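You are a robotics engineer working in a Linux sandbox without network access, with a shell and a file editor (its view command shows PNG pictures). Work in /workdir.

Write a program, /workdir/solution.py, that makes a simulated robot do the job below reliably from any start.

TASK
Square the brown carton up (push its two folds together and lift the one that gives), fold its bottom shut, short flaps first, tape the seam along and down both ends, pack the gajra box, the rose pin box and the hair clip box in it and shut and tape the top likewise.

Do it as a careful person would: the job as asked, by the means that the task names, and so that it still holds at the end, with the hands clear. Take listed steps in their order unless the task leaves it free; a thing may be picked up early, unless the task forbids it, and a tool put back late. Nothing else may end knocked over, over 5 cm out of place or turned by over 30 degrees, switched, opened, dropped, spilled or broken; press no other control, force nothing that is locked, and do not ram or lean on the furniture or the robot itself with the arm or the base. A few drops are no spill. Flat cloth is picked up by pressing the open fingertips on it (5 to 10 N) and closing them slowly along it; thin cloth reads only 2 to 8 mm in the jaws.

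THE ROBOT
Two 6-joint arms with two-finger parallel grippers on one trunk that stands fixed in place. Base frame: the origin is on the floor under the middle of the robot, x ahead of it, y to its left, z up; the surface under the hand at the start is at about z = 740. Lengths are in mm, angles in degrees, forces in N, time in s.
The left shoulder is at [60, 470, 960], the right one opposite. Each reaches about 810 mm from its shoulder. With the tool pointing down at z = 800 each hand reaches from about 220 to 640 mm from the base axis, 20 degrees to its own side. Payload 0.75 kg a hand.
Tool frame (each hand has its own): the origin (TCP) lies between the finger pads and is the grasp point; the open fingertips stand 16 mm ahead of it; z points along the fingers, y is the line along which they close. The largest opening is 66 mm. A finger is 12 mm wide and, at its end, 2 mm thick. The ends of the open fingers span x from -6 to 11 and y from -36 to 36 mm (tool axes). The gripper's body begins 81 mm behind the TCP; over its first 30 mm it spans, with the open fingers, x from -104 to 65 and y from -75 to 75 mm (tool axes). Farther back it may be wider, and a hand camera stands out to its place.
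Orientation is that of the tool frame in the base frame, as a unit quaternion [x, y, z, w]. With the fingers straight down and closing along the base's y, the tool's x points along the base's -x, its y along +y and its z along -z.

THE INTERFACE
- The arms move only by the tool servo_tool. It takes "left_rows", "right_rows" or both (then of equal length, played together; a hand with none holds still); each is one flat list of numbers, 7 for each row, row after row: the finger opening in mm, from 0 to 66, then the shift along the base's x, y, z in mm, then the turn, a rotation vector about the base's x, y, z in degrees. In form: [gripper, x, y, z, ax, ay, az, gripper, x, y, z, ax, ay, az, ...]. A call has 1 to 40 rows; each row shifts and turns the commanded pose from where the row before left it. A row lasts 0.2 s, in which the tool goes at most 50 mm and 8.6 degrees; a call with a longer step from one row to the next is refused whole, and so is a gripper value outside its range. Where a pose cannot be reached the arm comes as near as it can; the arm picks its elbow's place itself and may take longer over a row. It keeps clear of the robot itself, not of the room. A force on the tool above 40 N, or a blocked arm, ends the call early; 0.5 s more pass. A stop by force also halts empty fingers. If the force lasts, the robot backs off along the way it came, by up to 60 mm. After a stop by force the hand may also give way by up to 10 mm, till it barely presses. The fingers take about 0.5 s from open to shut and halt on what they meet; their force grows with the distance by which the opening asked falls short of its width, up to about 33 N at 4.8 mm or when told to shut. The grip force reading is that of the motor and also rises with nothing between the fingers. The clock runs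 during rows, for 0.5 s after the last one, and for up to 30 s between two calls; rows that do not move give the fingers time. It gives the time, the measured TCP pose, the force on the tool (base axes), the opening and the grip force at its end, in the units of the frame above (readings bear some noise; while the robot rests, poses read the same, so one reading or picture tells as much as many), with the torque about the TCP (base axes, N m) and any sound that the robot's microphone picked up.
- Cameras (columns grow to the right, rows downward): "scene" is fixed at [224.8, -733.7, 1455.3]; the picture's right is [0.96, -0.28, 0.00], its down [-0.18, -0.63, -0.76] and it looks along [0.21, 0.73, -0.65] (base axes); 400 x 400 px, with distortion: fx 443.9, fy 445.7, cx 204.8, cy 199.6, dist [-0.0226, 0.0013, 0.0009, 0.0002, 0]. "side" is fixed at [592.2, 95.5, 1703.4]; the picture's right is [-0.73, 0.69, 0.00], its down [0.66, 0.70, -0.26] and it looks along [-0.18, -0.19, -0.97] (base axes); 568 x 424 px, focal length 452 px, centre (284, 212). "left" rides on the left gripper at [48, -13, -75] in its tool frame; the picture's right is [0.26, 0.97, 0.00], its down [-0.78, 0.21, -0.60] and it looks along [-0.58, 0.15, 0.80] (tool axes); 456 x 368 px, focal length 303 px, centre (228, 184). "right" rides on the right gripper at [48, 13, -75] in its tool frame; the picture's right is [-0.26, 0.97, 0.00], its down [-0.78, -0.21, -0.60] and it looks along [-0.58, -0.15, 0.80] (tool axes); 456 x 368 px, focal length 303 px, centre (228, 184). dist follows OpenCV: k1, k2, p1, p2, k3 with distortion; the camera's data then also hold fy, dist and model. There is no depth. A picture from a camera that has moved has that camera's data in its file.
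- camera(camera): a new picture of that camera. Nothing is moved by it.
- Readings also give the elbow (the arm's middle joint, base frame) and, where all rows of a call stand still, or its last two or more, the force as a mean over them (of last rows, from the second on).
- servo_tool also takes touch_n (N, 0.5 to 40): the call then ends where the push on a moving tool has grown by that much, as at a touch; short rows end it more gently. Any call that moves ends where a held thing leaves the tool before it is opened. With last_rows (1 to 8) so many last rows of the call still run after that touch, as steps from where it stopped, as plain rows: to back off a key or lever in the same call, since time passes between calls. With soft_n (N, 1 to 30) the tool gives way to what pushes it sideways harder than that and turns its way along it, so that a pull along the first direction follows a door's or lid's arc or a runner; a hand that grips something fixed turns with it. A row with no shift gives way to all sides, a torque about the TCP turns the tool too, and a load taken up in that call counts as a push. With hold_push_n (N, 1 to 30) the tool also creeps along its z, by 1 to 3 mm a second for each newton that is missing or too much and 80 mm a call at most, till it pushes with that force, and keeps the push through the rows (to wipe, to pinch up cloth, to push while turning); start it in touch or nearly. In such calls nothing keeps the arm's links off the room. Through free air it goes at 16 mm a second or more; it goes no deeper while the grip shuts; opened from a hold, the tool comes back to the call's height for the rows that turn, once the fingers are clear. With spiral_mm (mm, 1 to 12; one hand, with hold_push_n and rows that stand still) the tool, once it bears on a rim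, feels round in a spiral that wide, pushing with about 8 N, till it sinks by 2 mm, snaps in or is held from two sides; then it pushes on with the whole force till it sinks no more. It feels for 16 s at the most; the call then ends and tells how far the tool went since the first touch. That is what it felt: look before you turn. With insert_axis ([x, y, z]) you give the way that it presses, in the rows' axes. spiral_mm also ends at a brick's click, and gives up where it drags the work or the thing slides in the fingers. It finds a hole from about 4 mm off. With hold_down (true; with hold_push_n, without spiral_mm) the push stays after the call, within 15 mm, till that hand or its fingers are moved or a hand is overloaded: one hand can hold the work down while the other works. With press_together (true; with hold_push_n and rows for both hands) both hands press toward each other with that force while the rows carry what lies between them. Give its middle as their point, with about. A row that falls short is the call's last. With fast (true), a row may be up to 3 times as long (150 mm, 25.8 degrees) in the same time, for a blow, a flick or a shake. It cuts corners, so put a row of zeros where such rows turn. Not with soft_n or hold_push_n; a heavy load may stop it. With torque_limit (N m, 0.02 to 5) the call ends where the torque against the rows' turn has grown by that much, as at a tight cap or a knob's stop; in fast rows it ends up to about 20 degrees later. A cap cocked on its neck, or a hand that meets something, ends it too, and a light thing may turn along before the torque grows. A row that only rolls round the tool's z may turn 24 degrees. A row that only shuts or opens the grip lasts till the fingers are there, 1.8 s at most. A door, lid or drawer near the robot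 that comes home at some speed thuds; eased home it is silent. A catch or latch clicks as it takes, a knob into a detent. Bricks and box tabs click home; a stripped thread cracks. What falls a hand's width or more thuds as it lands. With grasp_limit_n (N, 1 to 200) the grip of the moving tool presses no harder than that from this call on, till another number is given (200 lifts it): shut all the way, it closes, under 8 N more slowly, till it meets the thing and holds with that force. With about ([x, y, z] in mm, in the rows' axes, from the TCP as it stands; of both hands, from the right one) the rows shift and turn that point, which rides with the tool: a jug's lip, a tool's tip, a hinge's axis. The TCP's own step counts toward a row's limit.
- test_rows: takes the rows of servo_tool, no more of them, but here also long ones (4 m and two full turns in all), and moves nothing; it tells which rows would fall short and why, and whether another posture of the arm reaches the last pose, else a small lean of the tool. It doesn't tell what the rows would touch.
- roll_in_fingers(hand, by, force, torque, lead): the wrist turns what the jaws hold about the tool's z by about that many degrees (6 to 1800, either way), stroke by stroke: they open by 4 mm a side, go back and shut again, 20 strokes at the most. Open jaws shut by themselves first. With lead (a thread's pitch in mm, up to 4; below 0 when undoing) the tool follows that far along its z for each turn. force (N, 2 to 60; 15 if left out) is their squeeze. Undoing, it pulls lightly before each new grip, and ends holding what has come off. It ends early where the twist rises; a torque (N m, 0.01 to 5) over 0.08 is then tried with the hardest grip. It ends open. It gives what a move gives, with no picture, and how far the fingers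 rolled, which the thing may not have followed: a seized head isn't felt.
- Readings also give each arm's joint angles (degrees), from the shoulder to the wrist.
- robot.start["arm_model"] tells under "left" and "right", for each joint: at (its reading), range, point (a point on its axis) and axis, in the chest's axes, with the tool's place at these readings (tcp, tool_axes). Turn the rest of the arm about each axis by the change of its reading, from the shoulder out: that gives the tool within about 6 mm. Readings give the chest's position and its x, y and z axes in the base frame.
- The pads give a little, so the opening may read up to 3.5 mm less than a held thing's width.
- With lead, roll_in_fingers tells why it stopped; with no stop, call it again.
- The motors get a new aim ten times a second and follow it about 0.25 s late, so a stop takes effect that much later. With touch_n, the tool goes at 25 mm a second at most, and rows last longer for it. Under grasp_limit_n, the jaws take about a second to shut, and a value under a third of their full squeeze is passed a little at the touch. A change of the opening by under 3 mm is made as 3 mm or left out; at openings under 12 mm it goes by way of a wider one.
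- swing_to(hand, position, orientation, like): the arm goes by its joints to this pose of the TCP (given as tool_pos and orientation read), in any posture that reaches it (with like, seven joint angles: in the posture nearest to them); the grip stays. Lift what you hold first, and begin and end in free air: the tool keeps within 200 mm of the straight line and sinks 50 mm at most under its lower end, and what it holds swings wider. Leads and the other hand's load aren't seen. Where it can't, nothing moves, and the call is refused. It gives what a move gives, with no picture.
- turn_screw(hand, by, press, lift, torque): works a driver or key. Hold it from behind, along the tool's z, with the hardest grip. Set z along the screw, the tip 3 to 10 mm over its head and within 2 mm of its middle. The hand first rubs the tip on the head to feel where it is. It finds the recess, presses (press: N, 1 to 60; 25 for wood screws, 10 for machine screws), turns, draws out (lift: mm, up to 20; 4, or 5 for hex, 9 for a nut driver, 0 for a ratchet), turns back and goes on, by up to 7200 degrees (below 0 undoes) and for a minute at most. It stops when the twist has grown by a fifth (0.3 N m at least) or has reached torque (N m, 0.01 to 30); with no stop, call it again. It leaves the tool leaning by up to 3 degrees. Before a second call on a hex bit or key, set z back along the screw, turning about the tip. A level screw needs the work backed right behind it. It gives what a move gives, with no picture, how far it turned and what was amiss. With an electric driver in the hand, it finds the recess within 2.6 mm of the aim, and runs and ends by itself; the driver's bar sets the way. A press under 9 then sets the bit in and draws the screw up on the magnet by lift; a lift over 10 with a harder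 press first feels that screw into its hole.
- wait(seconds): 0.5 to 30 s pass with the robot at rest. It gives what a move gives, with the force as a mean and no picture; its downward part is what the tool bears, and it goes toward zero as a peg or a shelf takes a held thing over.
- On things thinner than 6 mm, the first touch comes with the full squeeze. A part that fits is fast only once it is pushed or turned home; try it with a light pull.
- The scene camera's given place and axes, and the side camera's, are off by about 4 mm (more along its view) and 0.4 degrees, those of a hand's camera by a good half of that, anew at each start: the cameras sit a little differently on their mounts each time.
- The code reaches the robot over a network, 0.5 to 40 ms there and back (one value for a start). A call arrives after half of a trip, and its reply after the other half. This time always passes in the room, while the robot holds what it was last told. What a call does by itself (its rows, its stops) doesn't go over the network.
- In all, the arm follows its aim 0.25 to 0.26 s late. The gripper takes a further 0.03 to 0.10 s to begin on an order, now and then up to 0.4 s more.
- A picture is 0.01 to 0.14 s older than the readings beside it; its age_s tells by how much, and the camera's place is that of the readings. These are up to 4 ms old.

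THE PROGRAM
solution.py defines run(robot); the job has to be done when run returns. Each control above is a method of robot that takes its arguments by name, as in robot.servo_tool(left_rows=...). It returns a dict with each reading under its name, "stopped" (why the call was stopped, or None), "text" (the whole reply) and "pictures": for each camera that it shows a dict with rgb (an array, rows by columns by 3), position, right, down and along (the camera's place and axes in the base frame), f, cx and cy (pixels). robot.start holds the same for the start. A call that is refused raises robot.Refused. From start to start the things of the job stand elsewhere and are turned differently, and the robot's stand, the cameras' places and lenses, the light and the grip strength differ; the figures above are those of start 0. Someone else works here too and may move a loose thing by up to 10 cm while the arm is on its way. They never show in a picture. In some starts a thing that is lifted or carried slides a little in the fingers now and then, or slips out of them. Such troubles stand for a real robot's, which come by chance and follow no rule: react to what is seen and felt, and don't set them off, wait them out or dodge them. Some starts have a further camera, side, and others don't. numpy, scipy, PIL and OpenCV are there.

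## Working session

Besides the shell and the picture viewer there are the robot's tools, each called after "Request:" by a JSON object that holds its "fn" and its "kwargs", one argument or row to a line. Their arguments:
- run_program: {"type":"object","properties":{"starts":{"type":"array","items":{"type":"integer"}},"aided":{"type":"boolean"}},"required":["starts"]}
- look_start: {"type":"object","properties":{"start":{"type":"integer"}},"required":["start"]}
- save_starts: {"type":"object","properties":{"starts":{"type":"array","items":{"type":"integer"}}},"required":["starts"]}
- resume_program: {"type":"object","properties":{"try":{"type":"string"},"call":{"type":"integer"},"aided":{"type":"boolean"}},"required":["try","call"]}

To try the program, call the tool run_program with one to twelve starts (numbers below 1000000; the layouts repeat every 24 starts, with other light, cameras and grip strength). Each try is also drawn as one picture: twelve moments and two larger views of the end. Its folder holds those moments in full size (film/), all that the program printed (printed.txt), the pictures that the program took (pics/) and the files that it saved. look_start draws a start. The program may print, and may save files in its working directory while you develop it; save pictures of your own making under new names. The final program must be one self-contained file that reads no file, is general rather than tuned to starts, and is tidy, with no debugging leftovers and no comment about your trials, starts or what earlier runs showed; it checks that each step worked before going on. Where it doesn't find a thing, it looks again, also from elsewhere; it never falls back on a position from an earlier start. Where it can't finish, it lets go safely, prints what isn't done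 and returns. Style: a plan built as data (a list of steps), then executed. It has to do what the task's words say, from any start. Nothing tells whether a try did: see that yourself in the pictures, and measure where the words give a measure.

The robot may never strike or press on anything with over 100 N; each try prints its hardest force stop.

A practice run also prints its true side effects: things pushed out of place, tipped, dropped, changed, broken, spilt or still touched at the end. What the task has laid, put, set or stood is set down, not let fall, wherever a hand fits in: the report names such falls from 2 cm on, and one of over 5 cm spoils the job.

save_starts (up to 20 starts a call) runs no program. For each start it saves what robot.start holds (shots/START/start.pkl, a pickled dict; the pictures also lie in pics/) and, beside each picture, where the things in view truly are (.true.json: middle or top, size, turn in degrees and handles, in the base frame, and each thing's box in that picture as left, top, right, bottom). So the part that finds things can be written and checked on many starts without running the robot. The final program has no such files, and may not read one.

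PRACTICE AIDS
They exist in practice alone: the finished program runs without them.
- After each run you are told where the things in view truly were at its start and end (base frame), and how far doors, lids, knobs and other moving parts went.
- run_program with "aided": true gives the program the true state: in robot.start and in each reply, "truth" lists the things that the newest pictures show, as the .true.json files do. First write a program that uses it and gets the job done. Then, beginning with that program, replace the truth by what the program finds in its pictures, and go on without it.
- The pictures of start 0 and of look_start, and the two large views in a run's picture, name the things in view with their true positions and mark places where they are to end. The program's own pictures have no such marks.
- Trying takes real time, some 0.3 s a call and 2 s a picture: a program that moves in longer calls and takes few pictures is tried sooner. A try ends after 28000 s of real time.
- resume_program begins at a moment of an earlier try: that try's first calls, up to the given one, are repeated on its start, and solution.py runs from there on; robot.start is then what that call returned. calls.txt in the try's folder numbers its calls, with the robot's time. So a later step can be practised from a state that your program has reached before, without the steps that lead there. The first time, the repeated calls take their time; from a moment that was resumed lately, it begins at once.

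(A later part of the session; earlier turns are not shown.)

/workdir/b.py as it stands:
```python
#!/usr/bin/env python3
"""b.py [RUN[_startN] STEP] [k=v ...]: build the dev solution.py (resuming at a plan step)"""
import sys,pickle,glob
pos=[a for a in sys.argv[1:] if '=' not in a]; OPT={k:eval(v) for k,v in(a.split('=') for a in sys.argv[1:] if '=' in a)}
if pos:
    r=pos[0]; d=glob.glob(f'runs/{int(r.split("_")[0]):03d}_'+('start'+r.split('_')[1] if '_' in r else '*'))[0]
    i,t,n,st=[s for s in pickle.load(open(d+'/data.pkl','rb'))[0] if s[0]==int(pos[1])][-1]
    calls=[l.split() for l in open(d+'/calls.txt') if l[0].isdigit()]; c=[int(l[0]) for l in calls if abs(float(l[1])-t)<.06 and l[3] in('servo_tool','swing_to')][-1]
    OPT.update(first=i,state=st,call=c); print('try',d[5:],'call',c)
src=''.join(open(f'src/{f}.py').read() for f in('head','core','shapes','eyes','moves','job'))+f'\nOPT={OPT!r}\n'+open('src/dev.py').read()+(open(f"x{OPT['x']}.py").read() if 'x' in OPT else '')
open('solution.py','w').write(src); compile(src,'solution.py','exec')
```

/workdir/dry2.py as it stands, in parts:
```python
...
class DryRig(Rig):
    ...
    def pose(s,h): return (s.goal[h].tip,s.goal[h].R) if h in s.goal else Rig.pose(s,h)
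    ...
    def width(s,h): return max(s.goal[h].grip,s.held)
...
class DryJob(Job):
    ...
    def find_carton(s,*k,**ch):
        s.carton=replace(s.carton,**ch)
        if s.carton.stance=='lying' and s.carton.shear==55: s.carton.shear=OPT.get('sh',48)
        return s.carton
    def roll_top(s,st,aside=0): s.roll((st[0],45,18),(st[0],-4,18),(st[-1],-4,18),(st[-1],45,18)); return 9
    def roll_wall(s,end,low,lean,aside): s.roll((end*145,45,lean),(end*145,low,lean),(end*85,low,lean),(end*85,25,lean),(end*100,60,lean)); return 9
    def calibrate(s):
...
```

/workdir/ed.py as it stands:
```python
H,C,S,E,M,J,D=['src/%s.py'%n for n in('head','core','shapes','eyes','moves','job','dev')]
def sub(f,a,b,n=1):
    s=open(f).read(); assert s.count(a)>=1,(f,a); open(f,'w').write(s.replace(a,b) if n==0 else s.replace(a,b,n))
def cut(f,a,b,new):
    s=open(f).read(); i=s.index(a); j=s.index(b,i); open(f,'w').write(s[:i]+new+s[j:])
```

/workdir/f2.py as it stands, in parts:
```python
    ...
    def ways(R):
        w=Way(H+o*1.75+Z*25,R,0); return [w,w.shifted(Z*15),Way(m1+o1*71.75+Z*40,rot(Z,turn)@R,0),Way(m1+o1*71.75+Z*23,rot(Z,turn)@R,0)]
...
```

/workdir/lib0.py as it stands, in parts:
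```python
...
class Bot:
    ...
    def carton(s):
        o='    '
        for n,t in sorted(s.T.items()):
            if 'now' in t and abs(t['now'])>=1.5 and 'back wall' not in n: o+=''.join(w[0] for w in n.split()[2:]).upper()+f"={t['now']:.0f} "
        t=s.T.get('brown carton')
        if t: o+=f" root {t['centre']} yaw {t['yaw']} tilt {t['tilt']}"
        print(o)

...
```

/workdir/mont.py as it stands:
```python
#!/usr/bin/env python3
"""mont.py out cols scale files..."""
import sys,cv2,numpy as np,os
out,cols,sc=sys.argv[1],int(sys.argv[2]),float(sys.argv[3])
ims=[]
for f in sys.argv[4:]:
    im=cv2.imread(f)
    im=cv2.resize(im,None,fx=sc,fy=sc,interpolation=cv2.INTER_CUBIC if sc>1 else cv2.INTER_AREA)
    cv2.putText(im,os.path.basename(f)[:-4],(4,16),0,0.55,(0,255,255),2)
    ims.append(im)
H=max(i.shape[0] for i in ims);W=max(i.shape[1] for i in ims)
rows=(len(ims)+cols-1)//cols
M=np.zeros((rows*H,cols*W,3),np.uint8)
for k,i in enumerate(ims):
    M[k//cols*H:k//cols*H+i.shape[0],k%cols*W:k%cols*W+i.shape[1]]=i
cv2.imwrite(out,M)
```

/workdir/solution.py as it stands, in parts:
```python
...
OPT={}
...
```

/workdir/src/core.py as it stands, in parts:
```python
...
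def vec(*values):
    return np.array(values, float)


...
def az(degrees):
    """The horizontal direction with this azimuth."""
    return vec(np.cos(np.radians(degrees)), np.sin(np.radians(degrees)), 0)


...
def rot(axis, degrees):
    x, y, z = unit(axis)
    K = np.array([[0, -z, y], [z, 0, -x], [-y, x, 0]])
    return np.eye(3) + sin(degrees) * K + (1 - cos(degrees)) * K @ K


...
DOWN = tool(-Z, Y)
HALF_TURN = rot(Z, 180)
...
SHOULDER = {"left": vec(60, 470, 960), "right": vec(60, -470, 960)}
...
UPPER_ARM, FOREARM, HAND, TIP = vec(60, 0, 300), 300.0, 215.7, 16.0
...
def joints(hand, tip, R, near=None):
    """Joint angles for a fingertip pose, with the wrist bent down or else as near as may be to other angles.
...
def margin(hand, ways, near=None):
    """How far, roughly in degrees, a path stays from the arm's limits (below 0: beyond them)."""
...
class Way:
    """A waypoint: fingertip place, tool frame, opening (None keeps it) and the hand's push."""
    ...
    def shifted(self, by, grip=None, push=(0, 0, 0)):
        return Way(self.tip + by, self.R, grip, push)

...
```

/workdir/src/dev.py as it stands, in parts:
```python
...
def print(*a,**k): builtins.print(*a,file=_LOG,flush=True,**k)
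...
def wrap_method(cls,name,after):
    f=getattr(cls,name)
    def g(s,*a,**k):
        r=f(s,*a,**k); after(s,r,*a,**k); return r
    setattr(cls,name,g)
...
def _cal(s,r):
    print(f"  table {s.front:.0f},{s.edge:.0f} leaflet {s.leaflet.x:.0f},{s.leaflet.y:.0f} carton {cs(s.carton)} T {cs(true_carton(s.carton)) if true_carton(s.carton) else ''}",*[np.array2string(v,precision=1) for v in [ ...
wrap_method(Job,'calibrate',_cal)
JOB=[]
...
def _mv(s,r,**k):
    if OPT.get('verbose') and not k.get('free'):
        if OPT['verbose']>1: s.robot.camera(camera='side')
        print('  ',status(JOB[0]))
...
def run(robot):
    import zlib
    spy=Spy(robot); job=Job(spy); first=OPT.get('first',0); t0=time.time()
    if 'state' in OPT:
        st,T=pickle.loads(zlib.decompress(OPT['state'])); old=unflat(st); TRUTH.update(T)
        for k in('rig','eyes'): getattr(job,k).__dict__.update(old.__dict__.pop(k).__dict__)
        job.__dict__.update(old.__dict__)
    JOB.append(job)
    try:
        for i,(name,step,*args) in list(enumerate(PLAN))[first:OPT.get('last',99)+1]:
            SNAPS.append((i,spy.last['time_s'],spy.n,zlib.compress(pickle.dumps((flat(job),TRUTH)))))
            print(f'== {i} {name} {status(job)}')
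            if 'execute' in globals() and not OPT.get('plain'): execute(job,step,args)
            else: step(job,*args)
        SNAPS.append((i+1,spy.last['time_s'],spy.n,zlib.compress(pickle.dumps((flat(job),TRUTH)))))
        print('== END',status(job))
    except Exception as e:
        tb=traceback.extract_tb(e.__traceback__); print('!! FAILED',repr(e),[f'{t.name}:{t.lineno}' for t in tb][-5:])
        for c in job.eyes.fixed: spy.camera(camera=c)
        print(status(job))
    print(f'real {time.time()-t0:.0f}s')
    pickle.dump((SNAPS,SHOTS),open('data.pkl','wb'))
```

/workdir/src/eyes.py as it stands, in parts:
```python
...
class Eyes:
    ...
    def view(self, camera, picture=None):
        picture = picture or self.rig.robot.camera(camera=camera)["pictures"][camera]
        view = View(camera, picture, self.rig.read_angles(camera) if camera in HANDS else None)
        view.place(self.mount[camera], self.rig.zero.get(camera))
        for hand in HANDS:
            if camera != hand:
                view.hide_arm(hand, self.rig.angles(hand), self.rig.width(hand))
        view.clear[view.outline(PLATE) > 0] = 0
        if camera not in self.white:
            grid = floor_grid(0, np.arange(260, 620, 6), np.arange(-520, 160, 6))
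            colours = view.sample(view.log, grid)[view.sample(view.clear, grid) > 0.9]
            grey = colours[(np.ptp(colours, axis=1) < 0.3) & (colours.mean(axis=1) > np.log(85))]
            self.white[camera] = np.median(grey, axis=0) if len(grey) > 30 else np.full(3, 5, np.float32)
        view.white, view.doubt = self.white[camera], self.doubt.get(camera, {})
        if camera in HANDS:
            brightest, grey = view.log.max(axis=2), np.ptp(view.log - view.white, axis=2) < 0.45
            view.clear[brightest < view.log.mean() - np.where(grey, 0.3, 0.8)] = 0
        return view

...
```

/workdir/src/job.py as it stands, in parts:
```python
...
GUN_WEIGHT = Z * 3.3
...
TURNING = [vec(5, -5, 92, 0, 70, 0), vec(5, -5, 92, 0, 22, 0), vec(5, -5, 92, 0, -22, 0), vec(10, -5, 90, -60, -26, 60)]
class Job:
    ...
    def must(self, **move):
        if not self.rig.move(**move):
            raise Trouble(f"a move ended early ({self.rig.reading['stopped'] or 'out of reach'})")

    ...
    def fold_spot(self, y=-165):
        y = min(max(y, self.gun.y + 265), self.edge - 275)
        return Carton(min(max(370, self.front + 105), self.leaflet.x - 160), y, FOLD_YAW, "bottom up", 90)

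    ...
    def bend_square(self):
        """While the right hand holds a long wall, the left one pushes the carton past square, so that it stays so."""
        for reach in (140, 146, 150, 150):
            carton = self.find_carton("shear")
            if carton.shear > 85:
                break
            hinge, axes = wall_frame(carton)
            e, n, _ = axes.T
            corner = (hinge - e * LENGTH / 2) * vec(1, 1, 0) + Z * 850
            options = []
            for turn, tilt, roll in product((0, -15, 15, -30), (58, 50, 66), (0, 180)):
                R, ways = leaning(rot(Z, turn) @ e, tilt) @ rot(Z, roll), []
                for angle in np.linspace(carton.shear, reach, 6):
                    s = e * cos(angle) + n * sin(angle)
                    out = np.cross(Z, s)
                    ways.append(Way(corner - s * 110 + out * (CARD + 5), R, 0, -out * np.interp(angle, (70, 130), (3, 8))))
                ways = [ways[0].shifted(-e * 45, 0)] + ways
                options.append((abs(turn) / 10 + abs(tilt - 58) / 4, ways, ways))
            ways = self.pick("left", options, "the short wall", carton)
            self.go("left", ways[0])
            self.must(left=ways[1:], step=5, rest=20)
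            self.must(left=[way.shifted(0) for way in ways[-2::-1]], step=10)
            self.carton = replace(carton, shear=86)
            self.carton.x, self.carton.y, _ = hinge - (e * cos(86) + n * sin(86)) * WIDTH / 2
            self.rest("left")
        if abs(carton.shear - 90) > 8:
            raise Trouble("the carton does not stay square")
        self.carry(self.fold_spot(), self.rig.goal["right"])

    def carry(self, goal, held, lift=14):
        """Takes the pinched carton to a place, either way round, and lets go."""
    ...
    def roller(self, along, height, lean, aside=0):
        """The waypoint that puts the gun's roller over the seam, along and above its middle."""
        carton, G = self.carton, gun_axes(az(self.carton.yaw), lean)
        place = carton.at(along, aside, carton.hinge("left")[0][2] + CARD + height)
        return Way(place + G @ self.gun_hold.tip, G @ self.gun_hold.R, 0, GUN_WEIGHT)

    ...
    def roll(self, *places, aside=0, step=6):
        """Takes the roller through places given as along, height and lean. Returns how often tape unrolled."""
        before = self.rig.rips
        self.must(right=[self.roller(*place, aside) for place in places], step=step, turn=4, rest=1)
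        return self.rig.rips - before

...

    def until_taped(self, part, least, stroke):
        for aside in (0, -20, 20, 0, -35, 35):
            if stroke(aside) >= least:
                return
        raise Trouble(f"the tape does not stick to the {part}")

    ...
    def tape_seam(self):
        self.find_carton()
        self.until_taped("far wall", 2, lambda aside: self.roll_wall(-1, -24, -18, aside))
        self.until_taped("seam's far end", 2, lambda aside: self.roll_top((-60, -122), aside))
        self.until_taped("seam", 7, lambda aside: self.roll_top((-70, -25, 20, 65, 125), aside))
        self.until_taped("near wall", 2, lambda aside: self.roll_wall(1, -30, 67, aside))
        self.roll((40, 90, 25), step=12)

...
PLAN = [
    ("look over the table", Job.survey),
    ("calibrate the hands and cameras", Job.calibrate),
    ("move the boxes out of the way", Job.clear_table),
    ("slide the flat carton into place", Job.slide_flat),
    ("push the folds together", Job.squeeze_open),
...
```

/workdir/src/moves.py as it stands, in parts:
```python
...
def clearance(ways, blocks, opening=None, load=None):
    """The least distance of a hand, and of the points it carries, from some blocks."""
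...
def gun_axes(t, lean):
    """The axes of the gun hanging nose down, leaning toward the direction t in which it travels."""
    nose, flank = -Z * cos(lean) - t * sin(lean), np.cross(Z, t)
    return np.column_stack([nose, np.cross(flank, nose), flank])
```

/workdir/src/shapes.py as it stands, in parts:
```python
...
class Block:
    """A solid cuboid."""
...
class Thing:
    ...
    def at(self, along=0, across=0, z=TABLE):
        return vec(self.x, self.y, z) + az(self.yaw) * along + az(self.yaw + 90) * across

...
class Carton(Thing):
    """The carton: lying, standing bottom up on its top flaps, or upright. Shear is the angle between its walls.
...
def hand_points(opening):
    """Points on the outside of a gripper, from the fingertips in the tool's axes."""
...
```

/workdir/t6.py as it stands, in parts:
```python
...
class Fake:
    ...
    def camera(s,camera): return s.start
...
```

View /workdir/runs/088_start2/film.png

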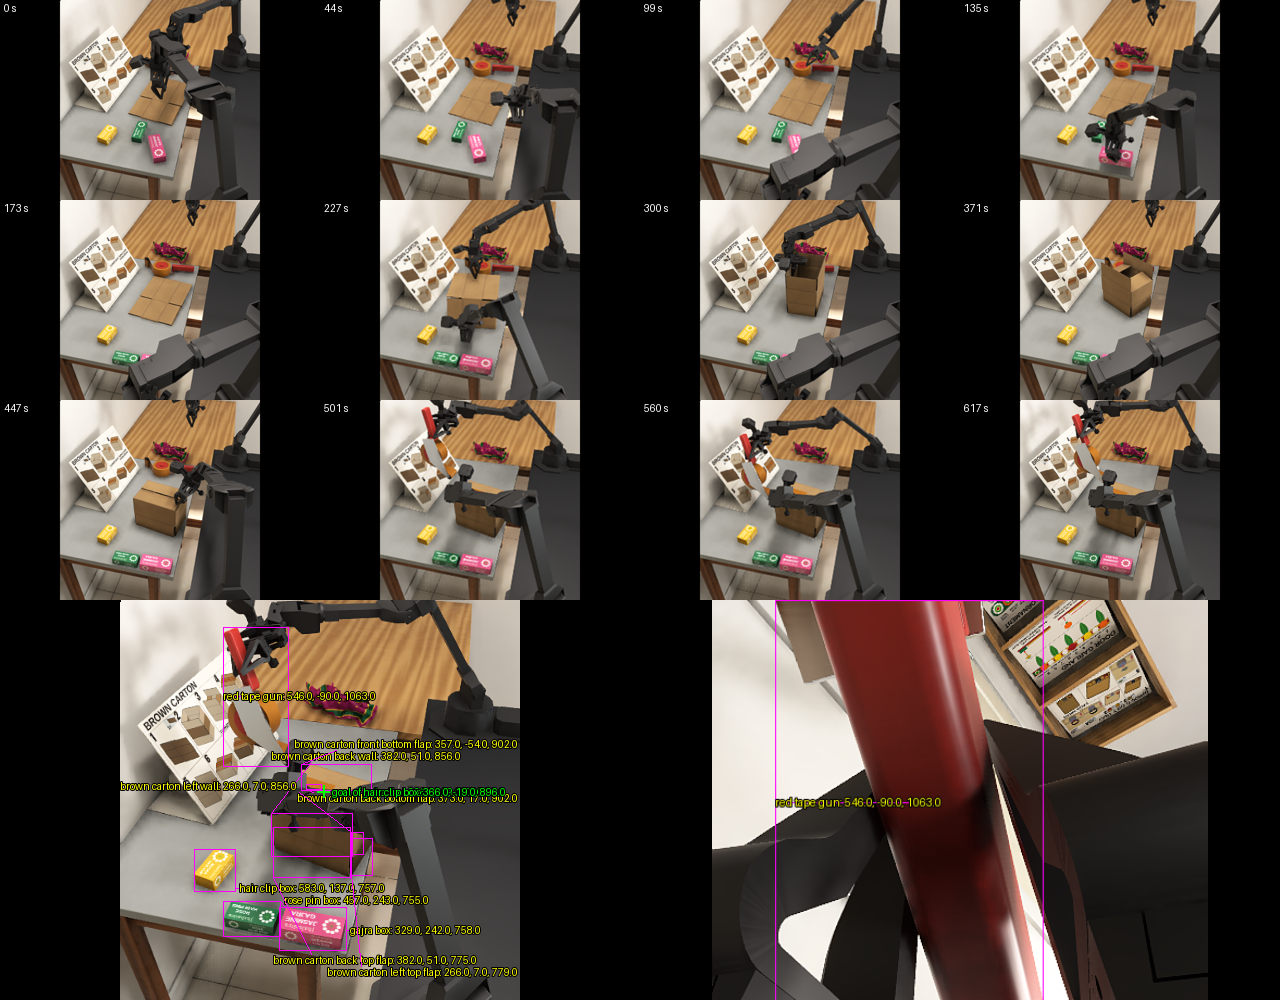

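```bash
cd /workdir && python3 - <<'E'
from ed import *
sub(J,"""            self.must(left=[way.shifted(0) for way in ways[-2::-1]], step=10)
""","""            self.must(left=[way.shifted(0) for way in ways[-2::-1]], step=10)
            self.must(right=[held.shifted(Z * 12)] * 5 + [held], step=4, rest=1)
""")
sub(J,'''        for reach in (140, 146, 150, 150):
''','''        held = self.rig.goal["right"]
        for reach in (140, 146, 150, 150):
''')
sub(J,'''self.carry(self.fold_spot(), self.rig.goal["right"])''','''self.carry(self.fold_spot(), held)''')
sub(J,"abs(carton.shear - 90) > 8","abs(carton.shear - 90) > 12")
sub(D,"""wrap_method(Job,'calibrate',_cal)""","""wrap_method(Job,'take_stock',lambda s,r,v:_cal(s,r))""")
sub(D,"""self.rig.zero""" if False else "JOB=[]","JOB=[]")
sub(D,"""            if 'execute' in globals() and not OPT.get('plain'): execute(job,step,args)
            else: step(job,*args)""","""            step=getattr(Job,step.__name__,step) if False else step
            if 'execute' in globals() and not OPT.get('plain'): execute(job,step,args)
            else: step(job,*args)""")
sub(D,"            step=getattr(Job,step.__name__,step) if False else step\n","")
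E
cat > x3.py <<'E'

def _one(job):
    job.find_carton(); job.roll_wall(-1,-24,-18,0)
PLAN[10]=("x",_one)
E
./b.py 88_2 10 last=10 verbose=2 x=3 "hands=['right']"
```

```text
try 088_start2 call 184
```

Request:
{"fn": "resume_program", "kwargs": {
  "try": "088_start2",
  "call": 184,
  "aided": true
}}

```text
start 2: the program ran to its end; ended at 521 s after 28 calls; force stops 0; side effects: carton back bottom is still touched; tape gun is still touched; picture: runs/089_start2/film.png
truly, at the start (base frame, mm): brown carton middle [415.0, -110.0, 742.0], turned -98.0 degrees; gajra box middle [347.0, 162.0, 758.0], turned -63.0 degrees; brown carton inside top [376.0, -105.0, 813.0], turned -98.0 degrees; rose pin box middle [447.0, 85.0, 755.0], turned 90.0 degrees; hair clip box middle [583.0, 137.0, 757.0], turned 79.0 degrees; brown carton left bottom flap middle [342.0, -69.0, 748.0], turned to 0.0 degrees (shut 90.0, open 0.0); brown carton front bottom flap middle [334.0, -99.0, 742.0], turned to 0.0 degrees (shut 90.0, open 0.0); brown carton back bottom flap middle [314.0, -237.0, 751.0], turned to 0.0 degrees (shut 90.0, open 0.0); brown carton left wall middle [419.0, -80.0, 748.0], turned to 2.0 degrees (shut 90.0, open 0.0); brown carton back wall middle [395.0, -249.0, 751.0], turned to 178.0 degrees (shut 90.0, open 0.0); brown carton left top flap middle [496.0, -91.0, 748.0], turned to 0.0 degrees (shut 90.0, open 0.0); brown carton front top flap middle [495.0, -122.0, 742.0], turned to 0.0 degrees (shut 90.0, open 0.0); brown carton back top flap middle [475.0, -260.0, 751.0], turned to 0.0 degrees (shut 90.0, open 0.0); red tape gun middle [427.0, -432.0, 769.0], turned 4.0 degrees; carton leaflet middle [724.0, -231.0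, 873.0], turned -96.0 degrees
truly, at the end (base frame, mm): gajra box middle [329.0, 242.0, 758.0], turned 1.0 degrees; brown carton inside top [370.0, -19.0, 896.0], turned -14.0 degrees; rose pin box middle [457.0, 243.0, 755.0], turned 0.0 degrees; hair clip box middle [583.0, 137.0, 757.0], turned 79.0 degrees; brown carton back bottom flap middle [376.0, 17.0, 902.0], turned to 90.3 degrees (shut 90.0, open 0.0); brown carton back wall middle [384.0, 51.0, 856.0], turned to 89.2 degrees (shut 90.0, open 0.0); red tape gun middle [561.0, -61.0, 1088.0], turned 159.0 degrees; brown carton right bottom flap middle [433.0, -35.0, 898.0], turned to 90.0 degrees (shut 90.0, open 0.0); brown carton left bottom flap middle [304.0, -3.0, 898.0], turned to 90.0 degrees (shut 90.0, open 0.0); brown carton front bottom flap middle [361.0, -54.0, 902.0], turned to 90.3 degrees (shut 90.0, open 0.0); brown carton right wall middle [468.0, -43.0, 856.0], turned to 90.8 degrees (shut 90.0, open 0.0); brown carton left wall middle [270.0, 5.0, 856.0], turned to 90.8 degrees (shut 90.0, open 0.0); brown carton back top flap middle [384.0, 51.0, 775.0], turned to 1.3 degrees (shut 90.0, open 0.0); brown carton right top flap middle [468.0, -43.0, 779.0], turned to -0.0 degrees (shut 90.0, open 0.0); brown carton left top flap middle [270.0, 5.0, 779.0], turned to -0.0 degrees (shut 90.0, open 0.0); carton leaflet middle [724.0, -231.0, 873.0], turned -96.0 degrees
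truly, parts that move: brown carton left bottom flap turns from 90 (shut) to 0 (open) degrees: 0 at the start, 0 to 133.9 on the way, 90 at the end; brown carton front bottom flap turns from 90 (shut) to 0 (open) degrees: 0 at the start, 0 to 90.3 on the way, 90.3 at the end; brown carton back bottom flap turns from 90 (shut) to 0 (open) degrees: 0 at the start, -0.3 to 90.4 on the way, 90.3 at the end; brown carton left wall turns from 90 (shut) to 0 (open) degrees: 2 at the start, 2 to 135 on the way, 90.8 at the end; brown carton back wall turns from 90 (shut) to 0 (open) degrees: 178 at the start, 45 to 178 on the way, 89.2 at the end; brown carton left top flap turns from 90 (shut) to 0 (open) degrees: 0 at the start, 0 to 0 on the way, -0 at the end; brown carton front top flap turns from 90 (shut) to 0 (open) degrees: 0 at the start, -3.8 to 3 on the way, -0.6 at the end; brown carton back top flap turns from 90 (shut) to 0 (open) degrees: 0 at the start, 0 to 8.6 on the way, 1.3 at the end
```

```bash
cd /workdir && cat runs/089_start2/log.txt | sed -E 's/ T [^r]*roller/ roller/' | cut -c1-200
```

```text
== 10 x [504|186] R[578 -40 1151] e[-2 -2 6] F[-6 -3 -6] g22 lag39 roller[-141. 11. 72.] lean-11 sw-2 tw-3 rel[ 0. -13. 1.]
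  carton 372,-22,166 sh89 f90,90,90,90 err 2,-3,1 T 369,-19,166 sh91 f90,90,90,90
   margin right [ 614.  -58. 1048.] [  25.   40.   41. -112.  -60.  121.] -> [  21.   47.   47. -103.  -59.  118.] 0
   [507|190] R[616 -60 1039] e[2 -1 -9] F[8 3 -5] g22 lag59 roller[-142. 2. -18.] lean-25 sw-2 tw-1 rel[ 1. -13. 1.]
   [509|192] R[584 -58 1046] e[8 -9 -2] F[8 2 -4] g22 lag53 roller[-117. -2. -17.] lean-22 sw-1 tw1 rel[-0. -13. -1.]
   [510|194] R[578 -58 1046] e[10 -11 -2] F[8 1 -4] g22 lag52 roller[-116. -3. -20.] lean-21 sw-1 tw0 rel[ 1. -13. -3.]
   [511|196] R[572 -57 1046] e[10 -12 -2] F[9 1 -4] g23 lag52 roller[-114. -5. -23.] lean-19 sw-1 tw-0 rel[ 1. -13. -4.]
   [512|198] R[567 -56 1046] e[12 -12 -2] F[8 0 -5] g23 lag52 roller[-115. -3. -27.] lean-17 sw-1 tw1 rel[ 0. -13. -6.]
   [513|200] R[561 -55 1045] e[13 -13 -3] F[8 1 -4] g24 lag52 roller[-115. -2. -31.] lean-15 sw-0 tw1 rel[-0. -14. -8.]
   HEARD rip
   [514|202] R[554 -54 1045] e[13 -14 -3] F[9 1 -4] g25 lag52 roller[-115. -3. -34.] lean-13 sw-0 tw0 rel[ 0. -14. -10.]
   [516|204] R[553 -52 1055] e[12 -11 -3] F[4 0 -6] g25 lag57 roller[-116. -0. -25.] lean-12 sw-0 tw0 rel[ 0. -14. -11.]
   [517|206] R[553 -52 1066] e[12 -11 -2] F[3 -1 -6] g25 lag57 roller[-114. 1. -15.] lean-12 sw0 tw1 rel[-0. -14. -11.]
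   [518|208] R[552 -52 1077] e[11 -11 -1] F[3 -1 -5] g25 lag56 roller[-114. 3. -4.] lean-12 sw1 tw1 rel[-0. -15. -11.]
   [519|210] R[541 -41 1087] e[0 0 0] F[2 0 -5] g22 lag55 roller[-62. 13. 24.] lean-25 sw2 tw1 rel[ 1. -17. 1.]
   HEARD snap
   [521|212] R[569 -49 1139] e[-2 -2 7] F[-5 -2 -5] g22 lag38 roller[-92. 16. 76.] lean-25 sw3 tw2 rel[-1. -17. 2.]
  roll_wall (-1, -24, -18, 0) rips 1 g22
== END [521|212] R[569 -49 1139] e[-2 -2 7] F[-5 -2 -5] g22 lag38 roller[-92. 16. 76.] lean-25 sw3 tw2 rel[-1. -17. 2.]
real 34s
```

```bash
cd /workdir && cat > x3.py <<'E'

def _one(job):
    job.find_carton(); rig=job.rig
    for lean,low,pry in((-18,-14,2),(-18,-14,6)):
        print('--',lean,low,pry)
        job.roll((-135,30,-8),(-138,low-8,lean),step=12)
        shut=rig.width('right')
        for i,along in enumerate(-np.arange(98,10,-10)):
            z=low+max(rig.width('right')-shut,0)*3.5
            job.roll((along,z,lean))
            if rig.width('right')>shut+pry: break
        for dz in (10,20,30,40): job.roll((along+dz*0.1,z-dz,lean))
        job.roll((-130,-30,lean),(-130,30,-8),step=12)
PLAN[10]=("x",_one)
E
./b.py 88_2 10 last=10 verbose=2 x=3 "hands=['right']"
```

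```text
try 088_start2 call 184
```

Request:
{"fn": "resume_program", "kwargs": {
  "try": "088_start2",
  "call": 184,
  "aided": true
}}

```text
start 2: the program ran to its end; ended at 542 s after 54 calls; force stops 0; side effects: carton back bottom is still touched; tape gun is still touched; picture: runs/090_start2/film.png
truly, at the start (base frame, mm): brown carton middle [415.0, -110.0, 742.0], turned -98.0 degrees; gajra box middle [347.0, 162.0, 758.0], turned -63.0 degrees; brown carton inside top [376.0, -105.0, 813.0], turned -98.0 degrees; rose pin box middle [447.0, 85.0, 755.0], turned 90.0 degrees; hair clip box middle [583.0, 137.0, 757.0], turned 79.0 degrees; brown carton left bottom flap middle [342.0, -69.0, 748.0], turned to 0.0 degrees (shut 90.0, open 0.0); brown carton front bottom flap middle [334.0, -99.0, 742.0], turned to 0.0 degrees (shut 90.0, open 0.0); brown carton back bottom flap middle [314.0, -237.0, 751.0], turned to 0.0 degrees (shut 90.0, open 0.0); brown carton left wall middle [419.0, -80.0, 748.0], turned to 2.0 degrees (shut 90.0, open 0.0); brown carton back wall middle [395.0, -249.0, 751.0], turned to 178.0 degrees (shut 90.0, open 0.0); brown carton left top flap middle [496.0, -91.0, 748.0], turned to 0.0 degrees (shut 90.0, open 0.0); brown carton front top flap middle [495.0, -122.0, 742.0], turned to 0.0 degrees (shut 90.0, open 0.0); brown carton back top flap middle [475.0, -260.0, 751.0], turned to 0.0 degrees (shut 90.0, open 0.0); red tape gun middle [427.0, -432.0, 769.0], turned 4.0 degrees; carton leaflet middle [724.0, -231.0, 873.0], turned -96.0 degrees
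truly, at the end (base frame, mm): gajra box middle [329.0, 242.0, 758.0], turned 1.0 degrees; brown carton inside top [365.0, -19.0, 896.0], turned -14.0 degrees; rose pin box middle [457.0, 243.0, 755.0], turned 0.0 degrees; hair clip box middle [583.0, 137.0, 757.0], turned 79.0 degrees; brown carton back bottom flap middle [372.0, 17.0, 902.0], turned to 90.3 degrees (shut 90.0, open 0.0); brown carton back wall middle [381.0, 51.0, 856.0], turned to 89.3 degrees (shut 90.0, open 0.0); red tape gun middle [574.0, -58.0, 1049.0], turned 129.0 degrees; brown carton right bottom flap middle [428.0, -36.0, 898.0], turned to 90.0 degrees (shut 90.0, open 0.0); brown carton left bottom flap middle [300.0, -2.0, 898.0], turned to 90.0 degrees (shut 90.0, open 0.0); brown carton front bottom flap middle [356.0, -54.0, 902.0], turned to 90.2 degrees (shut 90.0, open 0.0); brown carton right wall middle [463.0, -44.0, 856.0], turned to 90.7 degrees (shut 90.0, open 0.0); brown carton left wall middle [266.0, 7.0, 856.0], turned to 90.7 degrees (shut 90.0, open 0.0); brown carton back top flap middle [381.0, 51.0, 775.0], turned to 0.6 degrees (shut 90.0, open 0.0); brown carton right top flap middle [463.0, -44.0, 779.0], turned to -0.0 degrees (shut 90.0, open 0.0); brown carton left top flap middle [266.0, 6.0, 779.0], turned to -0.0 degrees (shut 90.0, open 0.0); light switch rocker middle [834.0, 100.0, 1243.0], turned to 7.0 degrees (shut -7.0, open 7.0)
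truly, parts that move: brown carton left bottom flap turns from 90 (shut) to 0 (open) degrees: 0 at the start, 0 to 90 on the way, 90 at the end; brown carton front bottom flap turns from 90 (shut) to 0 (open) degrees: 0 at the start, 0 to 90.3 on the way, 90.2 at the end; brown carton back bottom flap turns from 90 (shut) to 0 (open) degrees: 0 at the start, 0 to 90.3 on the way, 90.3 at the end; brown carton left wall turns from 90 (shut) to 0 (open) degrees: 2 at the start, 2 to 90.8 on the way, 90.7 at the end; brown carton back wall turns from 90 (shut) to 0 (open) degrees: 178 at the start, 89.2 to 178 on the way, 89.3 at the end; brown carton left top flap turns from 90 (shut) to 0 (open) degrees: 0 at the start, 0 to 0 on the way, -0 at the end; brown carton front top flap turns from 90 (shut) to 0 (open) degrees: 0 at the start, 0 to 0 on the way, 0 at the end; brown carton back top flap turns from 90 (shut) to 0 (open) degrees: 0 at the start, 0 to 1.3 on the way, 0.6 at the end
```

```bash
cd /workdir && cat > lg.sh <<'E'
#!/bin/bash
# lg.sh [pattern]: log of the newest run(s), short
n=$(ls -d runs/* | tail -1 | cut -c6-8)
for d in runs/${1:-$n}_*; do echo "## $d"; cat $d/log.txt | sed -E 's/ T [^r]*roller/ roller/' | grep -E "${G:-.}" | grep -vE "${V:-^$}" | cut -c1-${W:-190} | tail -${N:-200}; done
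E
chmod +x lg.sh; ./lg.sh
```

```text
## runs/090_start2
== 10 x [504|186] R[578 -40 1151] e[-2 -2 6] F[-6 -3 -6] g22 lag39 roller[-141. 11. 72.] lean-11 sw-2 tw-3 rel[ 0. -13. 1.]
  carton 372,-22,166 sh89 f90,90,90,90 err 2,-3,1 T 369,-19,166 sh91 f90,90,90,90
-- -18 -14 2
   [506|190] R[606 -58 1057] e[-1 -1 7] F[-6 -2 -4] g22 lag41 roller[-134. 4. -1.] lean-24 sw-1 tw1 rel[-1. -13. 2.]
   [509|192] R[579 -58 1056] e[11 -11 -2] F[9 2 -5] g22 lag52 roller[-115. -1. -9.] lean-21 sw-1 tw1 rel[ 0. -14. -2.]
   [510|194] R[570 -56 1058] e[11 -12 -1] F[9 1 -4] g23 lag51 roller[-116. -0. -14.] lean-17 sw-0 tw2 rel[-1. -14. -5.]
   [511|196] R[561 -55 1061] e[12 -12 -2] F[8 1 -5] g24 lag51 roller[-116. -0. -16.] lean-14 sw-0 tw0 rel[ 0. -14. -8.]
   [512|198] R[553 -53 1063] e[14 -13 -1] F[9 2 -3] g25 lag51 roller[-115. -2. -18.] lean-12 sw-0 tw1 rel[ 0. -14. -10.]
   [513|200] R[551 -54 1056] e[13 -14 1] F[6 0 -3] g25 lag42 roller[-116. -2. -26.] lean-11 sw0 tw1 rel[ 0. -14. -11.]
   [514|202] R[550 -53 1050] e[12 -14 6] F[4 0 -2] g25 lag31 roller[-116. -2. -32.] lean-11 sw0 tw1 rel[ 0. -14. -11.]
   [515|204] R[549 -53 1041] e[13 -14 7] F[4 0 -3] g25 lag30 roller[-114. 0. -40.] lean-11 sw1 tw1 rel[ 0. -15. -11.]
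   [516|206] R[548 -53 1032] e[13 -14 7] F[4 -2 -2] g25 lag29 roller[-116. 1. -51.] lean-10 sw1 tw1 rel[-0. -15. -12.]
   [520|208] R[572 -49 1112] e[2 -1 -4] F[6 2 -4] g22 lag53 roller[-123. 26. 33.] lean-15 sw5 tw2 rel[-0. -20. 1.]
-- -18 -14 6
   [522|210] R[606 -57 1057] e[-1 0 7] F[-6 -2 -4] g22 lag42 roller[-135. 28. -9.] lean-23 sw6 tw3 rel[-0. -20. 0.]
   [524|212] R[579 -58 1056] e[11 -11 -2] F[9 1 -4] g22 lag52 roller[-116. 22. -16.] lean-20 sw7 tw3 rel[ 0. -21. -2.]
   [526|214] R[572 -57 1057] e[13 -13 -2] F[9 2 -3] g23 lag53 roller[-114. 23. -18.] lean-18 sw7 tw4 rel[-1. -21. -4.]
   [527|216] R[562 -55 1061] e[13 -13 -1] F[8 2 -4] g24 lag51 roller[-116. 22. -20.] lean-14 sw7 tw3 rel[-0. -21. -8.]
   [528|218] R[551 -52 1064] e[12 -12 -1] F[8 0 -4] g25 lag49 roller[-114. 22. -23.] lean-11 sw7 tw2 rel[ 0. -22. -11.]
   [529|220] R[545 -53 1066] e[15 -15 -1] F[9 1 -5] g25 lag50 roller[-116. 22. -23.] lean-9 sw8 tw2 rel[ 0. -22. -13.]
   HEARD rip
   [530|222] R[537 -53 1068] e[17 -17 -1] F[9 1 -4] g26 lag50 roller[-116. 21. -24.] lean-6 sw8 tw3 rel[-0. -23. -15.]
   [531|224] R[530 -51 1070] e[19 -18 -1] F[10 0 -4] g27 lag50 roller[-115. 19. -25.] lean-5 sw7 tw1 rel[ 1. -22. -17.]
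   [532|226] R[523 -51 1073] e[22 -20 -2] F[11 2 -4] g28 lag52 roller[-115. 17. -23.] lean-3 sw7 tw1 rel[ 1. -22. -19.]
   [534|228] R[515 -50 1075] e[24 -22 -3] F[10 0 -4] g28 lag53 roller[-114. 13. -22.] lean-1 sw6 tw-1 rel[ 2. -21. -20.]
   [535|230] R[514 -51 1071] e[24 -23 3] F[9 -1 -2] g28 lag42 roller[-114. 15. -28.] lean-1 sw7 tw-0 rel[ 2. -21. -20.]
   [536|232] R[513 -51 1065] e[24 -23 7] F[7 -1 -1] g28 lag35 roller[-113. 15. -34.] lean-1 sw7 tw-0 rel[ 2. -21. -20.]
   HEARD rip
   [537|234] R[513 -51 1055] e[25 -23 7] F[7 -2 -1] g28 lag34 roller[-113. 15. -44.] lean-1 sw7 tw-0 rel[ 2. -21. -20.]
   [538|236] R[512 -51 1045] e[25 -24 7] F[6 -3 -2] g28 lag35 roller[-112. 14. -54.] lean-1 sw7 tw-0 rel[ 2. -21. -20.]
   [542|238] R[572 -47 1109] e[2 0 -7] F[4 2 -6] g22 lag56 roller[-132. 37. 17.] lean-12 sw8 tw2 rel[-0. -23. -2.]
== END [542|238] R[572 -47 1109] e[2 0 -7] F[4 2 -6] g22 lag56 roller[-132. 37. 17.] lean-12 sw8 tw2 rel[-0. -23. -2.]
real 73s
```

```bash
cd /workdir
cat > t17.py <<'E'
exec(''.join(open(f'src/{f}.py').read() for f in('head','core','shapes','eyes','moves','job')))
np.set_printoptions(precision=0,suppress=True,linewidth=200)
for cx,cy in((350,-25),(376,-25),(411,-25),(362,-67)):
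  for yaw in(140,146,152,158,164):
    out=[]
    for top in (905.5,841.5):
      for fl,nl in((-40,75),):
        worst=[]
        for sw in(0,-12,-24):
            hold=Way(vec(-192,44,-28),rot(Y,sw)@rot(Z,-6)@DOWN@HALF_TURN); c=Carton(cx,cy,yaw)
            def W(a,h,l): G=gun_axes(az(yaw),l); return Way(c.at(a,0,top+h)+G@hold.tip,G@hold.R)
            r=W(-70,60,15); q=joints('right',r.tip,r.R,TURNING[3])
            far=[r,W(-135,35,-10),W(-138,-15,fl),W(-70,-10,fl),W(-70,-50,fl),W(-138,-30,fl)]
            near=[r,W(-70,-5,18),W(125,-5,18),W(145,45,nl),W(145,-25,nl),W(75,-25,nl),W(75,-50,nl)]
            hr=max(np.linalg.norm((w.tip-w.R[:,2]*HAND-SHOULDER['right'])[:2]) for w in far)
            plate=[Block((20,0,780),np.eye(3),(300,1200,100))]
            worst.append((margin('right',far,q),hr,margin('right',near,q),clearance(near,plate,22),max((w.tip+hand_points(22)@w.R.T)[:,0].max() for w in far)))
        w=np.array(worst); out.append(f'far {w[:,0]} hr {w[:,1].max():.0f} near {w[:,2]} plate {w[:,3].min():.0f} x {w[:,4].max():.0f}')
    print(cx,cy,yaw,' | '.join(out))
E
python3 t17.py
```

```text
350 -25 140 far [ 7. -9.  8.] hr 459 near [ 7. -7. -1.] plate 36 x 645 | far [19.  0. -4.] hr 459 near [15.  0. -0.] plate -28 x 645
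350 -25 146 far [ 9. -8.  9.] hr 499 near [ 9. -8. -3.] plate 36 x 674 | far [20. -0. -3.] hr 499 near [20. -0. -8.] plate -28 x 674
350 -25 152 far [13.  1.  5.] hr 537 near [  13.    0. -116.] plate 36 x 699 | far [22.  4. -1.] hr 537 near [23.  4. -7.] plate -28 x 699
350 -25 158 far [19.  9.  5.] hr 574 near [  19.    0. -123.] plate 36 x 720 | far [17. 11.  6.] hr 574 near [27. 11. -8.] plate -28 x 720
350 -25 164 far [ 16.   6. -12.] hr 610 near [  21.    1. -130.] plate 36 x 737 | far [10.  7. -8.] hr 610 near [24. 13. -6.] plate -28 x 737
376 -25 140 far [  7. -10.   9.] hr 485 near [  7. -10.   1.] plate 36 x 671 | far [18. -1. -3.] hr 485 near [16. -1. -3.] plate -28 x 671
376 -25 146 far [10. -5. 10.] hr 524 near [10. -5. -3.] plate 36 x 700 | far [20.  0. -2.] hr 524 near [20.  0. -9.] plate -28 x 700
376 -25 152 far [15.  3. 11.] hr 562 near [  15.   -1. -119.] plate 36 x 725 | far [18.  6.  2.] hr 562 near [23.  6. -9.] plate -28 x 725
376 -25 158 far [19. 11. -7.] hr 599 near [  20.   -0. -126.] plate 36 x 746 | far [12. 10. -2.] hr 599 near [27. 12. -8.] plate -28 x 746
376 -25 164 far [  9.  -7. -24.] hr 635 near [  21.    0. -134.] plate 36 x 763 | far [  3.  -6. -20.] hr 635 near [25. 13. -7.] plate -28 x 763
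411 -25 140 far [ 6. -9. 11.] hr 519 near [  6. -22.  -0.] plate 36 x 706 | far [17. -3. -1.] hr 519 near [16. -3. -6.] plate -19 x 706
411 -25 146 far [11. -1. 12.] hr 558 near [11. -2. -2.] plate 36 x 735 | far [19.  1.  0.] hr 558 near [  20.    1. -126.] plate -22 x 735
411 -25 152 far [16.  7. -5.] hr 597 near [  16.   -2. -122.] plate 36 x 760 | far [12.  8. -1.] hr 597 near [ 23.   8. -10.] plate -22 x 760
411 -25 158 far [  9.  -6. -23.] hr 633 near [  19.   -1. -131.] plate 36 x 781 | far [  4.  -4. -19.] hr 633 near [28. 11. -9.] plate -23 x 781
411 -25 164 far [ -8. -23. -41.] hr 669 near [  21.    1. -140.] plate 36 x 798 | far [-10. -21. -37.] hr 669 near [27. 12. -8.] plate -23 x 798
362 -67 140 far [  9. -11.   8.] hr 465 near [  9. -11.  -2.] plate 36 x 657 | far [21.  0. -3.] hr 465 near [21.  0. -6.] plate -28 x 657
362 -67 146 far [13. -2.  9.] hr 503 near [13. -2. -5.] plate 36 x 686 | far [23.  3. -3.] hr 503 near [ 23.   3. -20.] plate -28 x 686
362 -67 152 far [19.  7. 12.] hr 540 near [  19.    1. -119.] plate 36 x 711 | far [22.  9.  3.] hr 540 near [22.  9. -6.] plate -28 x 711
362 -67 158 far [24. 15.  5.] hr 576 near [  22.    1. -126.] plate 36 x 732 | far [17. 15.  9.] hr 576 near [20. 14. -6.] plate -28 x 732
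362 -67 164 far [ 17.   6. -12.] hr 610 near [  16.    1. -133.] plate 36 x 749 | far [10.  7. -8.] hr 610 near [16. 15. -5.] plate -28 x 749
```

```bash
cd /workdir && python3 - <<'E'
from ed import *
cut(J,"    def roll_wall(","    def until_taped",'''    def roll_wall(self, end, lean, aside):
        """Sets the roller against a short wall and twists the hand until it presses hard enough for the tape to
        unroll, first just under the edge and then farther down. Returns in how many places it did."""
        rig, twist, offset, done = self.rig, 0, np.zeros(3), 0
        self.roll((end * 140, 40, max(lean, -8)), (end * 140, -16, lean), aside=aside, step=12)
        for height in (-16, -42):
            before, way = rig.rips, self.roller(end * 109, height, lean, aside)
            for attempt in range(9):
                R = rot(np.cross(Z, az(self.carton.yaw)), end * twist) @ way.R
                self.must(right=Way(way.tip + offset, R, 0, GUN_WEIGHT), step=5, turn=3, rest=1)
                if rig.rips > before:
                    done += 1
                    break
                offset += np.clip(way.tip - rig.pose("right")[0], -8, 8) * 0.8
                twist = min(twist + 3.5, 24)
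        self.roll((end * 135, -35, lean), (end * 135, 40, max(lean, -8)), aside=aside, step=8)
        return done

''')
sub(J,"self.roll_wall(-1, -24, -18, aside)","self.roll_wall(-1, -12, aside)")
sub(J,"self.roll_wall(1, -30, 67, aside)","self.roll_wall(1, 60, aside)")
sub(D,"if OPT['verbose']>1: s.robot.camera(camera='side')","if OPT['verbose']>1: s.robot.camera(camera=OPT.get('cam','side'))")
E
cat > x3.py <<'E'

def _one(job):
    job.find_carton(); rig=job.rig
    job.roll_wall(-1,-12,0)
    job.roll((40,60,25),step=12)
    job.roll_wall(1,60,15)
    job.roll((40,60,25),step=12)
PLAN[10]=("x",_one)
E
./b.py 88_2 10 last=10 verbose=2 x=3 "hands=['right']" "cam='right'"
```

```text
try 088_start2 call 184
```

Request:
{"fn": "resume_program", "kwargs": {
  "try": "088_start2",
  "call": 184,
  "aided": true
}}

```text
start 2: the program ran to its end; ended at 526 s after 26 calls; force stops 0; side effects: carton back bottom is still touched; tape gun is still touched; picture: runs/091_start2/film.png
truly, at the start (base frame, mm): brown carton middle [415.0, -110.0, 742.0], turned -98.0 degrees; gajra box middle [347.0, 162.0, 758.0], turned -63.0 degrees; brown carton inside top [376.0, -105.0, 813.0], turned -98.0 degrees; rose pin box middle [447.0, 85.0, 755.0], turned 90.0 degrees; hair clip box middle [583.0, 137.0, 757.0], turned 79.0 degrees; brown carton left bottom flap middle [342.0, -69.0, 748.0], turned to 0.0 degrees (shut 90.0, open 0.0); brown carton front bottom flap middle [334.0, -99.0, 742.0], turned to 0.0 degrees (shut 90.0, open 0.0); brown carton back bottom flap middle [314.0, -237.0, 751.0], turned to 0.0 degrees (shut 90.0, open 0.0); brown carton left wall middle [419.0, -80.0, 748.0], turned to 2.0 degrees (shut 90.0,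 open 0.0); brown carton back wall middle [395.0, -249.0, 751.0], turned to 178.0 degrees (shut 90.0, open 0.0); brown carton left top flap middle [496.0, -91.0, 748.0], turned to 0.0 degrees (shut 90.0, open 0.0); brown carton front top flap middle [495.0, -122.0, 742.0], turned to 0.0 degrees (shut 90.0, open 0.0); brown carton back top flap middle [475.0, -260.0, 751.0], turned to 0.0 degrees (shut 90.0, open 0.0); red tape gun middle [427.0, -432.0, 769.0], turned 4.0 degrees; carton leaflet middle [724.0, -231.0, 873.0], turned -96.0 degrees
truly, at the end (base frame, mm): gajra box middle [329.0, 242.0, 758.0], turned 1.0 degrees; brown carton inside top [370.0, -19.0, 896.0], turned -14.0 degrees; rose pin box middle [457.0, 243.0, 755.0], turned 0.0 degrees; hair clip box middle [583.0, 137.0, 757.0], turned 79.0 degrees; brown carton back bottom flap middle [376.0, 17.0, 902.0], turned to 90.3 degrees (shut 90.0, open 0.0); brown carton back wall middle [385.0, 51.0, 856.0], turned to 89.2 degrees (shut 90.0, open 0.0); red tape gun middle [300.0, 2.0, 1099.0], turned -2.0 degrees; brown carton left bottom flap middle [305.0, -3.0, 898.0], turned to 90.0 degrees (shut 90.0, open 0.0); brown carton right bottom flap middle [433.0, -35.0, 898.0], turned to 90.0 degrees (shut 90.0, open 0.0); brown carton front bottom flap middle [361.0, -54.0, 902.0], turned to 90.3 degrees (shut 90.0, open 0.0); brown carton right wall middle [468.0, -43.0, 856.0], turned to 90.8 degrees (shut 90.0, open 0.0); brown carton left wall middle [270.0, 5.0, 856.0], turned to 90.8 degrees (shut 90.0, open 0.0); brown carton back top flap middle [385.0, 50.0, 775.0], turned to 1.3 degrees (shut 90.0, open 0.0); brown carton right top flap middle [468.0, -43.0, 779.0], turned to -0.0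 degrees (shut 90.0, open 0.0); brown carton left top flap middle [270.0, 5.0, 779.0], turned to -0.0 degrees (shut 90.0, open 0.0); carton leaflet middle [724.0, -231.0, 873.0], turned -96.0 degrees
truly, parts that move: brown carton left bottom flap turns from 90 (shut) to 0 (open) degrees: 0 at the start, 0 to 90 on the way, 90 at the end; brown carton front bottom flap turns from 90 (shut) to 0 (open) degrees: 0 at the start, 0 to 90.3 on the way, 90.3 at the end; brown carton back bottom flap turns from 90 (shut) to 0 (open) degrees: 0 at the start, 0 to 90.3 on the way, 90.3 at the end; brown carton left wall turns from 90 (shut) to 0 (open) degrees: 2 at the start, 2 to 90.8 on the way, 90.8 at the end; brown carton back wall turns from 90 (shut) to 0 (open) degrees: 178 at the start, 89.2 to 178 on the way, 89.2 at the end; brown carton left top flap turns from 90 (shut) to 0 (open) degrees: 0 at the start, 0 to 0 on the way, -0 at the end; brown carton front top flap turns from 90 (shut) to 0 (open) degrees: 0 at the start, 0 to 0 on the way, 0 at the end; brown carton back top flap turns from 90 (shut) to 0 (open) degrees: 0 at the start, 0 to 1.3 on the way, 1.3 at the end
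```

```bash
cd /workdir && ./lg.sh; d=$(ls -d runs/* | tail -1); ./mont.py v/a.png 4 0.7 $(ls $d/pics/*right.png | grep -v /000_ | awk 'NR%3==1' | head -8)
```

```text
## runs/091_start2
== 10 x [504|186] R[578 -40 1151] e[-2 -2 6] F[-6 -3 -6] g22 lag39 roller[-141. 11. 72.] lean-11 sw-2 tw-3 rel[ 0. -13. 1.]
  carton 372,-22,166 sh89 f90,90,90,90 err 2,-3,1 T 369,-19,166 sh91 f90,90,90,90
   [506|190] R[592 -54 1071] e[0 -1 6] F[0 0 -2] g22 lag35 roller[-134. 3. 3.] lean-19 sw-1 tw-1 rel[ 1. -13. 1.]
   [508|192] R[569 -53 1063] e[7 -7 -3] F[6 1 -4] g22 lag52 roller[-114. 1. -8.] lean-17 sw-1 tw1 rel[ 0. -13. 0.]
   [509|194] R[567 -51 1065] e[11 -12 -3] F[6 1 -5] g23 lag54 roller[-116. 1. -9.] lean-16 sw-1 tw0 rel[ 1. -13. -4.]
   [510|196] R[564 -49 1065] e[13 -14 -3] F[4 0 -5] g24 lag54 roller[-116. 3. -11.] lean-15 sw-1 tw1 rel[ 0. -14. -9.]
   [512|198] R[563 -47 1072] e[14 -14 3] F[1 -2 -5] g25 lag46 roller[-114. 9. -4.] lean-15 sw0 tw1 rel[-0. -14. -11.]
   HEARD rip
   [513|200] R[562 -44 1070] e[13 -13 7] F[1 -2 -4] g26 lag38 roller[-115. 10. -8.] lean-14 sw0 tw0 rel[-0. -14. -15.]
   HEARD rip
   [515|202] R[560 -44 1045] e[12 -13 7] F[5 -2 -3] g27 lag31 roller[-114. 8. -35.] lean-14 sw-0 tw-1 rel[ 0. -13. -16.]
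   [519|204] R[577 -49 1123] e[2 -1 -3] F[1 0 -6] g22 lag60 roller[-129. 27. 41.] lean-14 sw5 tw2 rel[-0. -20. -0.]
  roll_wall (-1, -12, 0) rips 2 g22
   margin right [ 298.   18. 1155.] [  25.   35.   54. -108.  -56.  116.] -> [ 60.  -4. 105. -98. -10.  76.] -2
   HEARD snap
   [524|206] R[298 19 1154] e[1 1 -1] F[2 2 -4] g22 lag27 roller[48. 18. 55.] lean19 sw5 tw-1 rel[-0. -19. 1.]
   margin right [  98.   50. 1021.] [ 60.  -4. 105. -98. -10.  76.] -> [ 100.    9.  122. -128.   47.   89.] -8
   SHORT right row 4 (row 4: the arm can't take that pose from this posture; short by 6.0 mm and 2.0 degrees)
   [526|208] R[269 25 1140] e[0 0 0] F[2 4 -4] g22 roller[60. 16. 45.] lean24 sw5 tw-1 rel[-0. -19. 1.]
!! FAILED Trouble('a move ended early (out of reach)') ['_one:1845', 'g:1769', 'roll_wall:1499', 'roll:1477', 'must:920']
[526|210] R[269 25 1140] e[0 0 0] F[2 4 -4] g22 roller[60. 16. 45.] lean24 sw5 tw-1 rel[-0. -19. 1.]
real 37s
```

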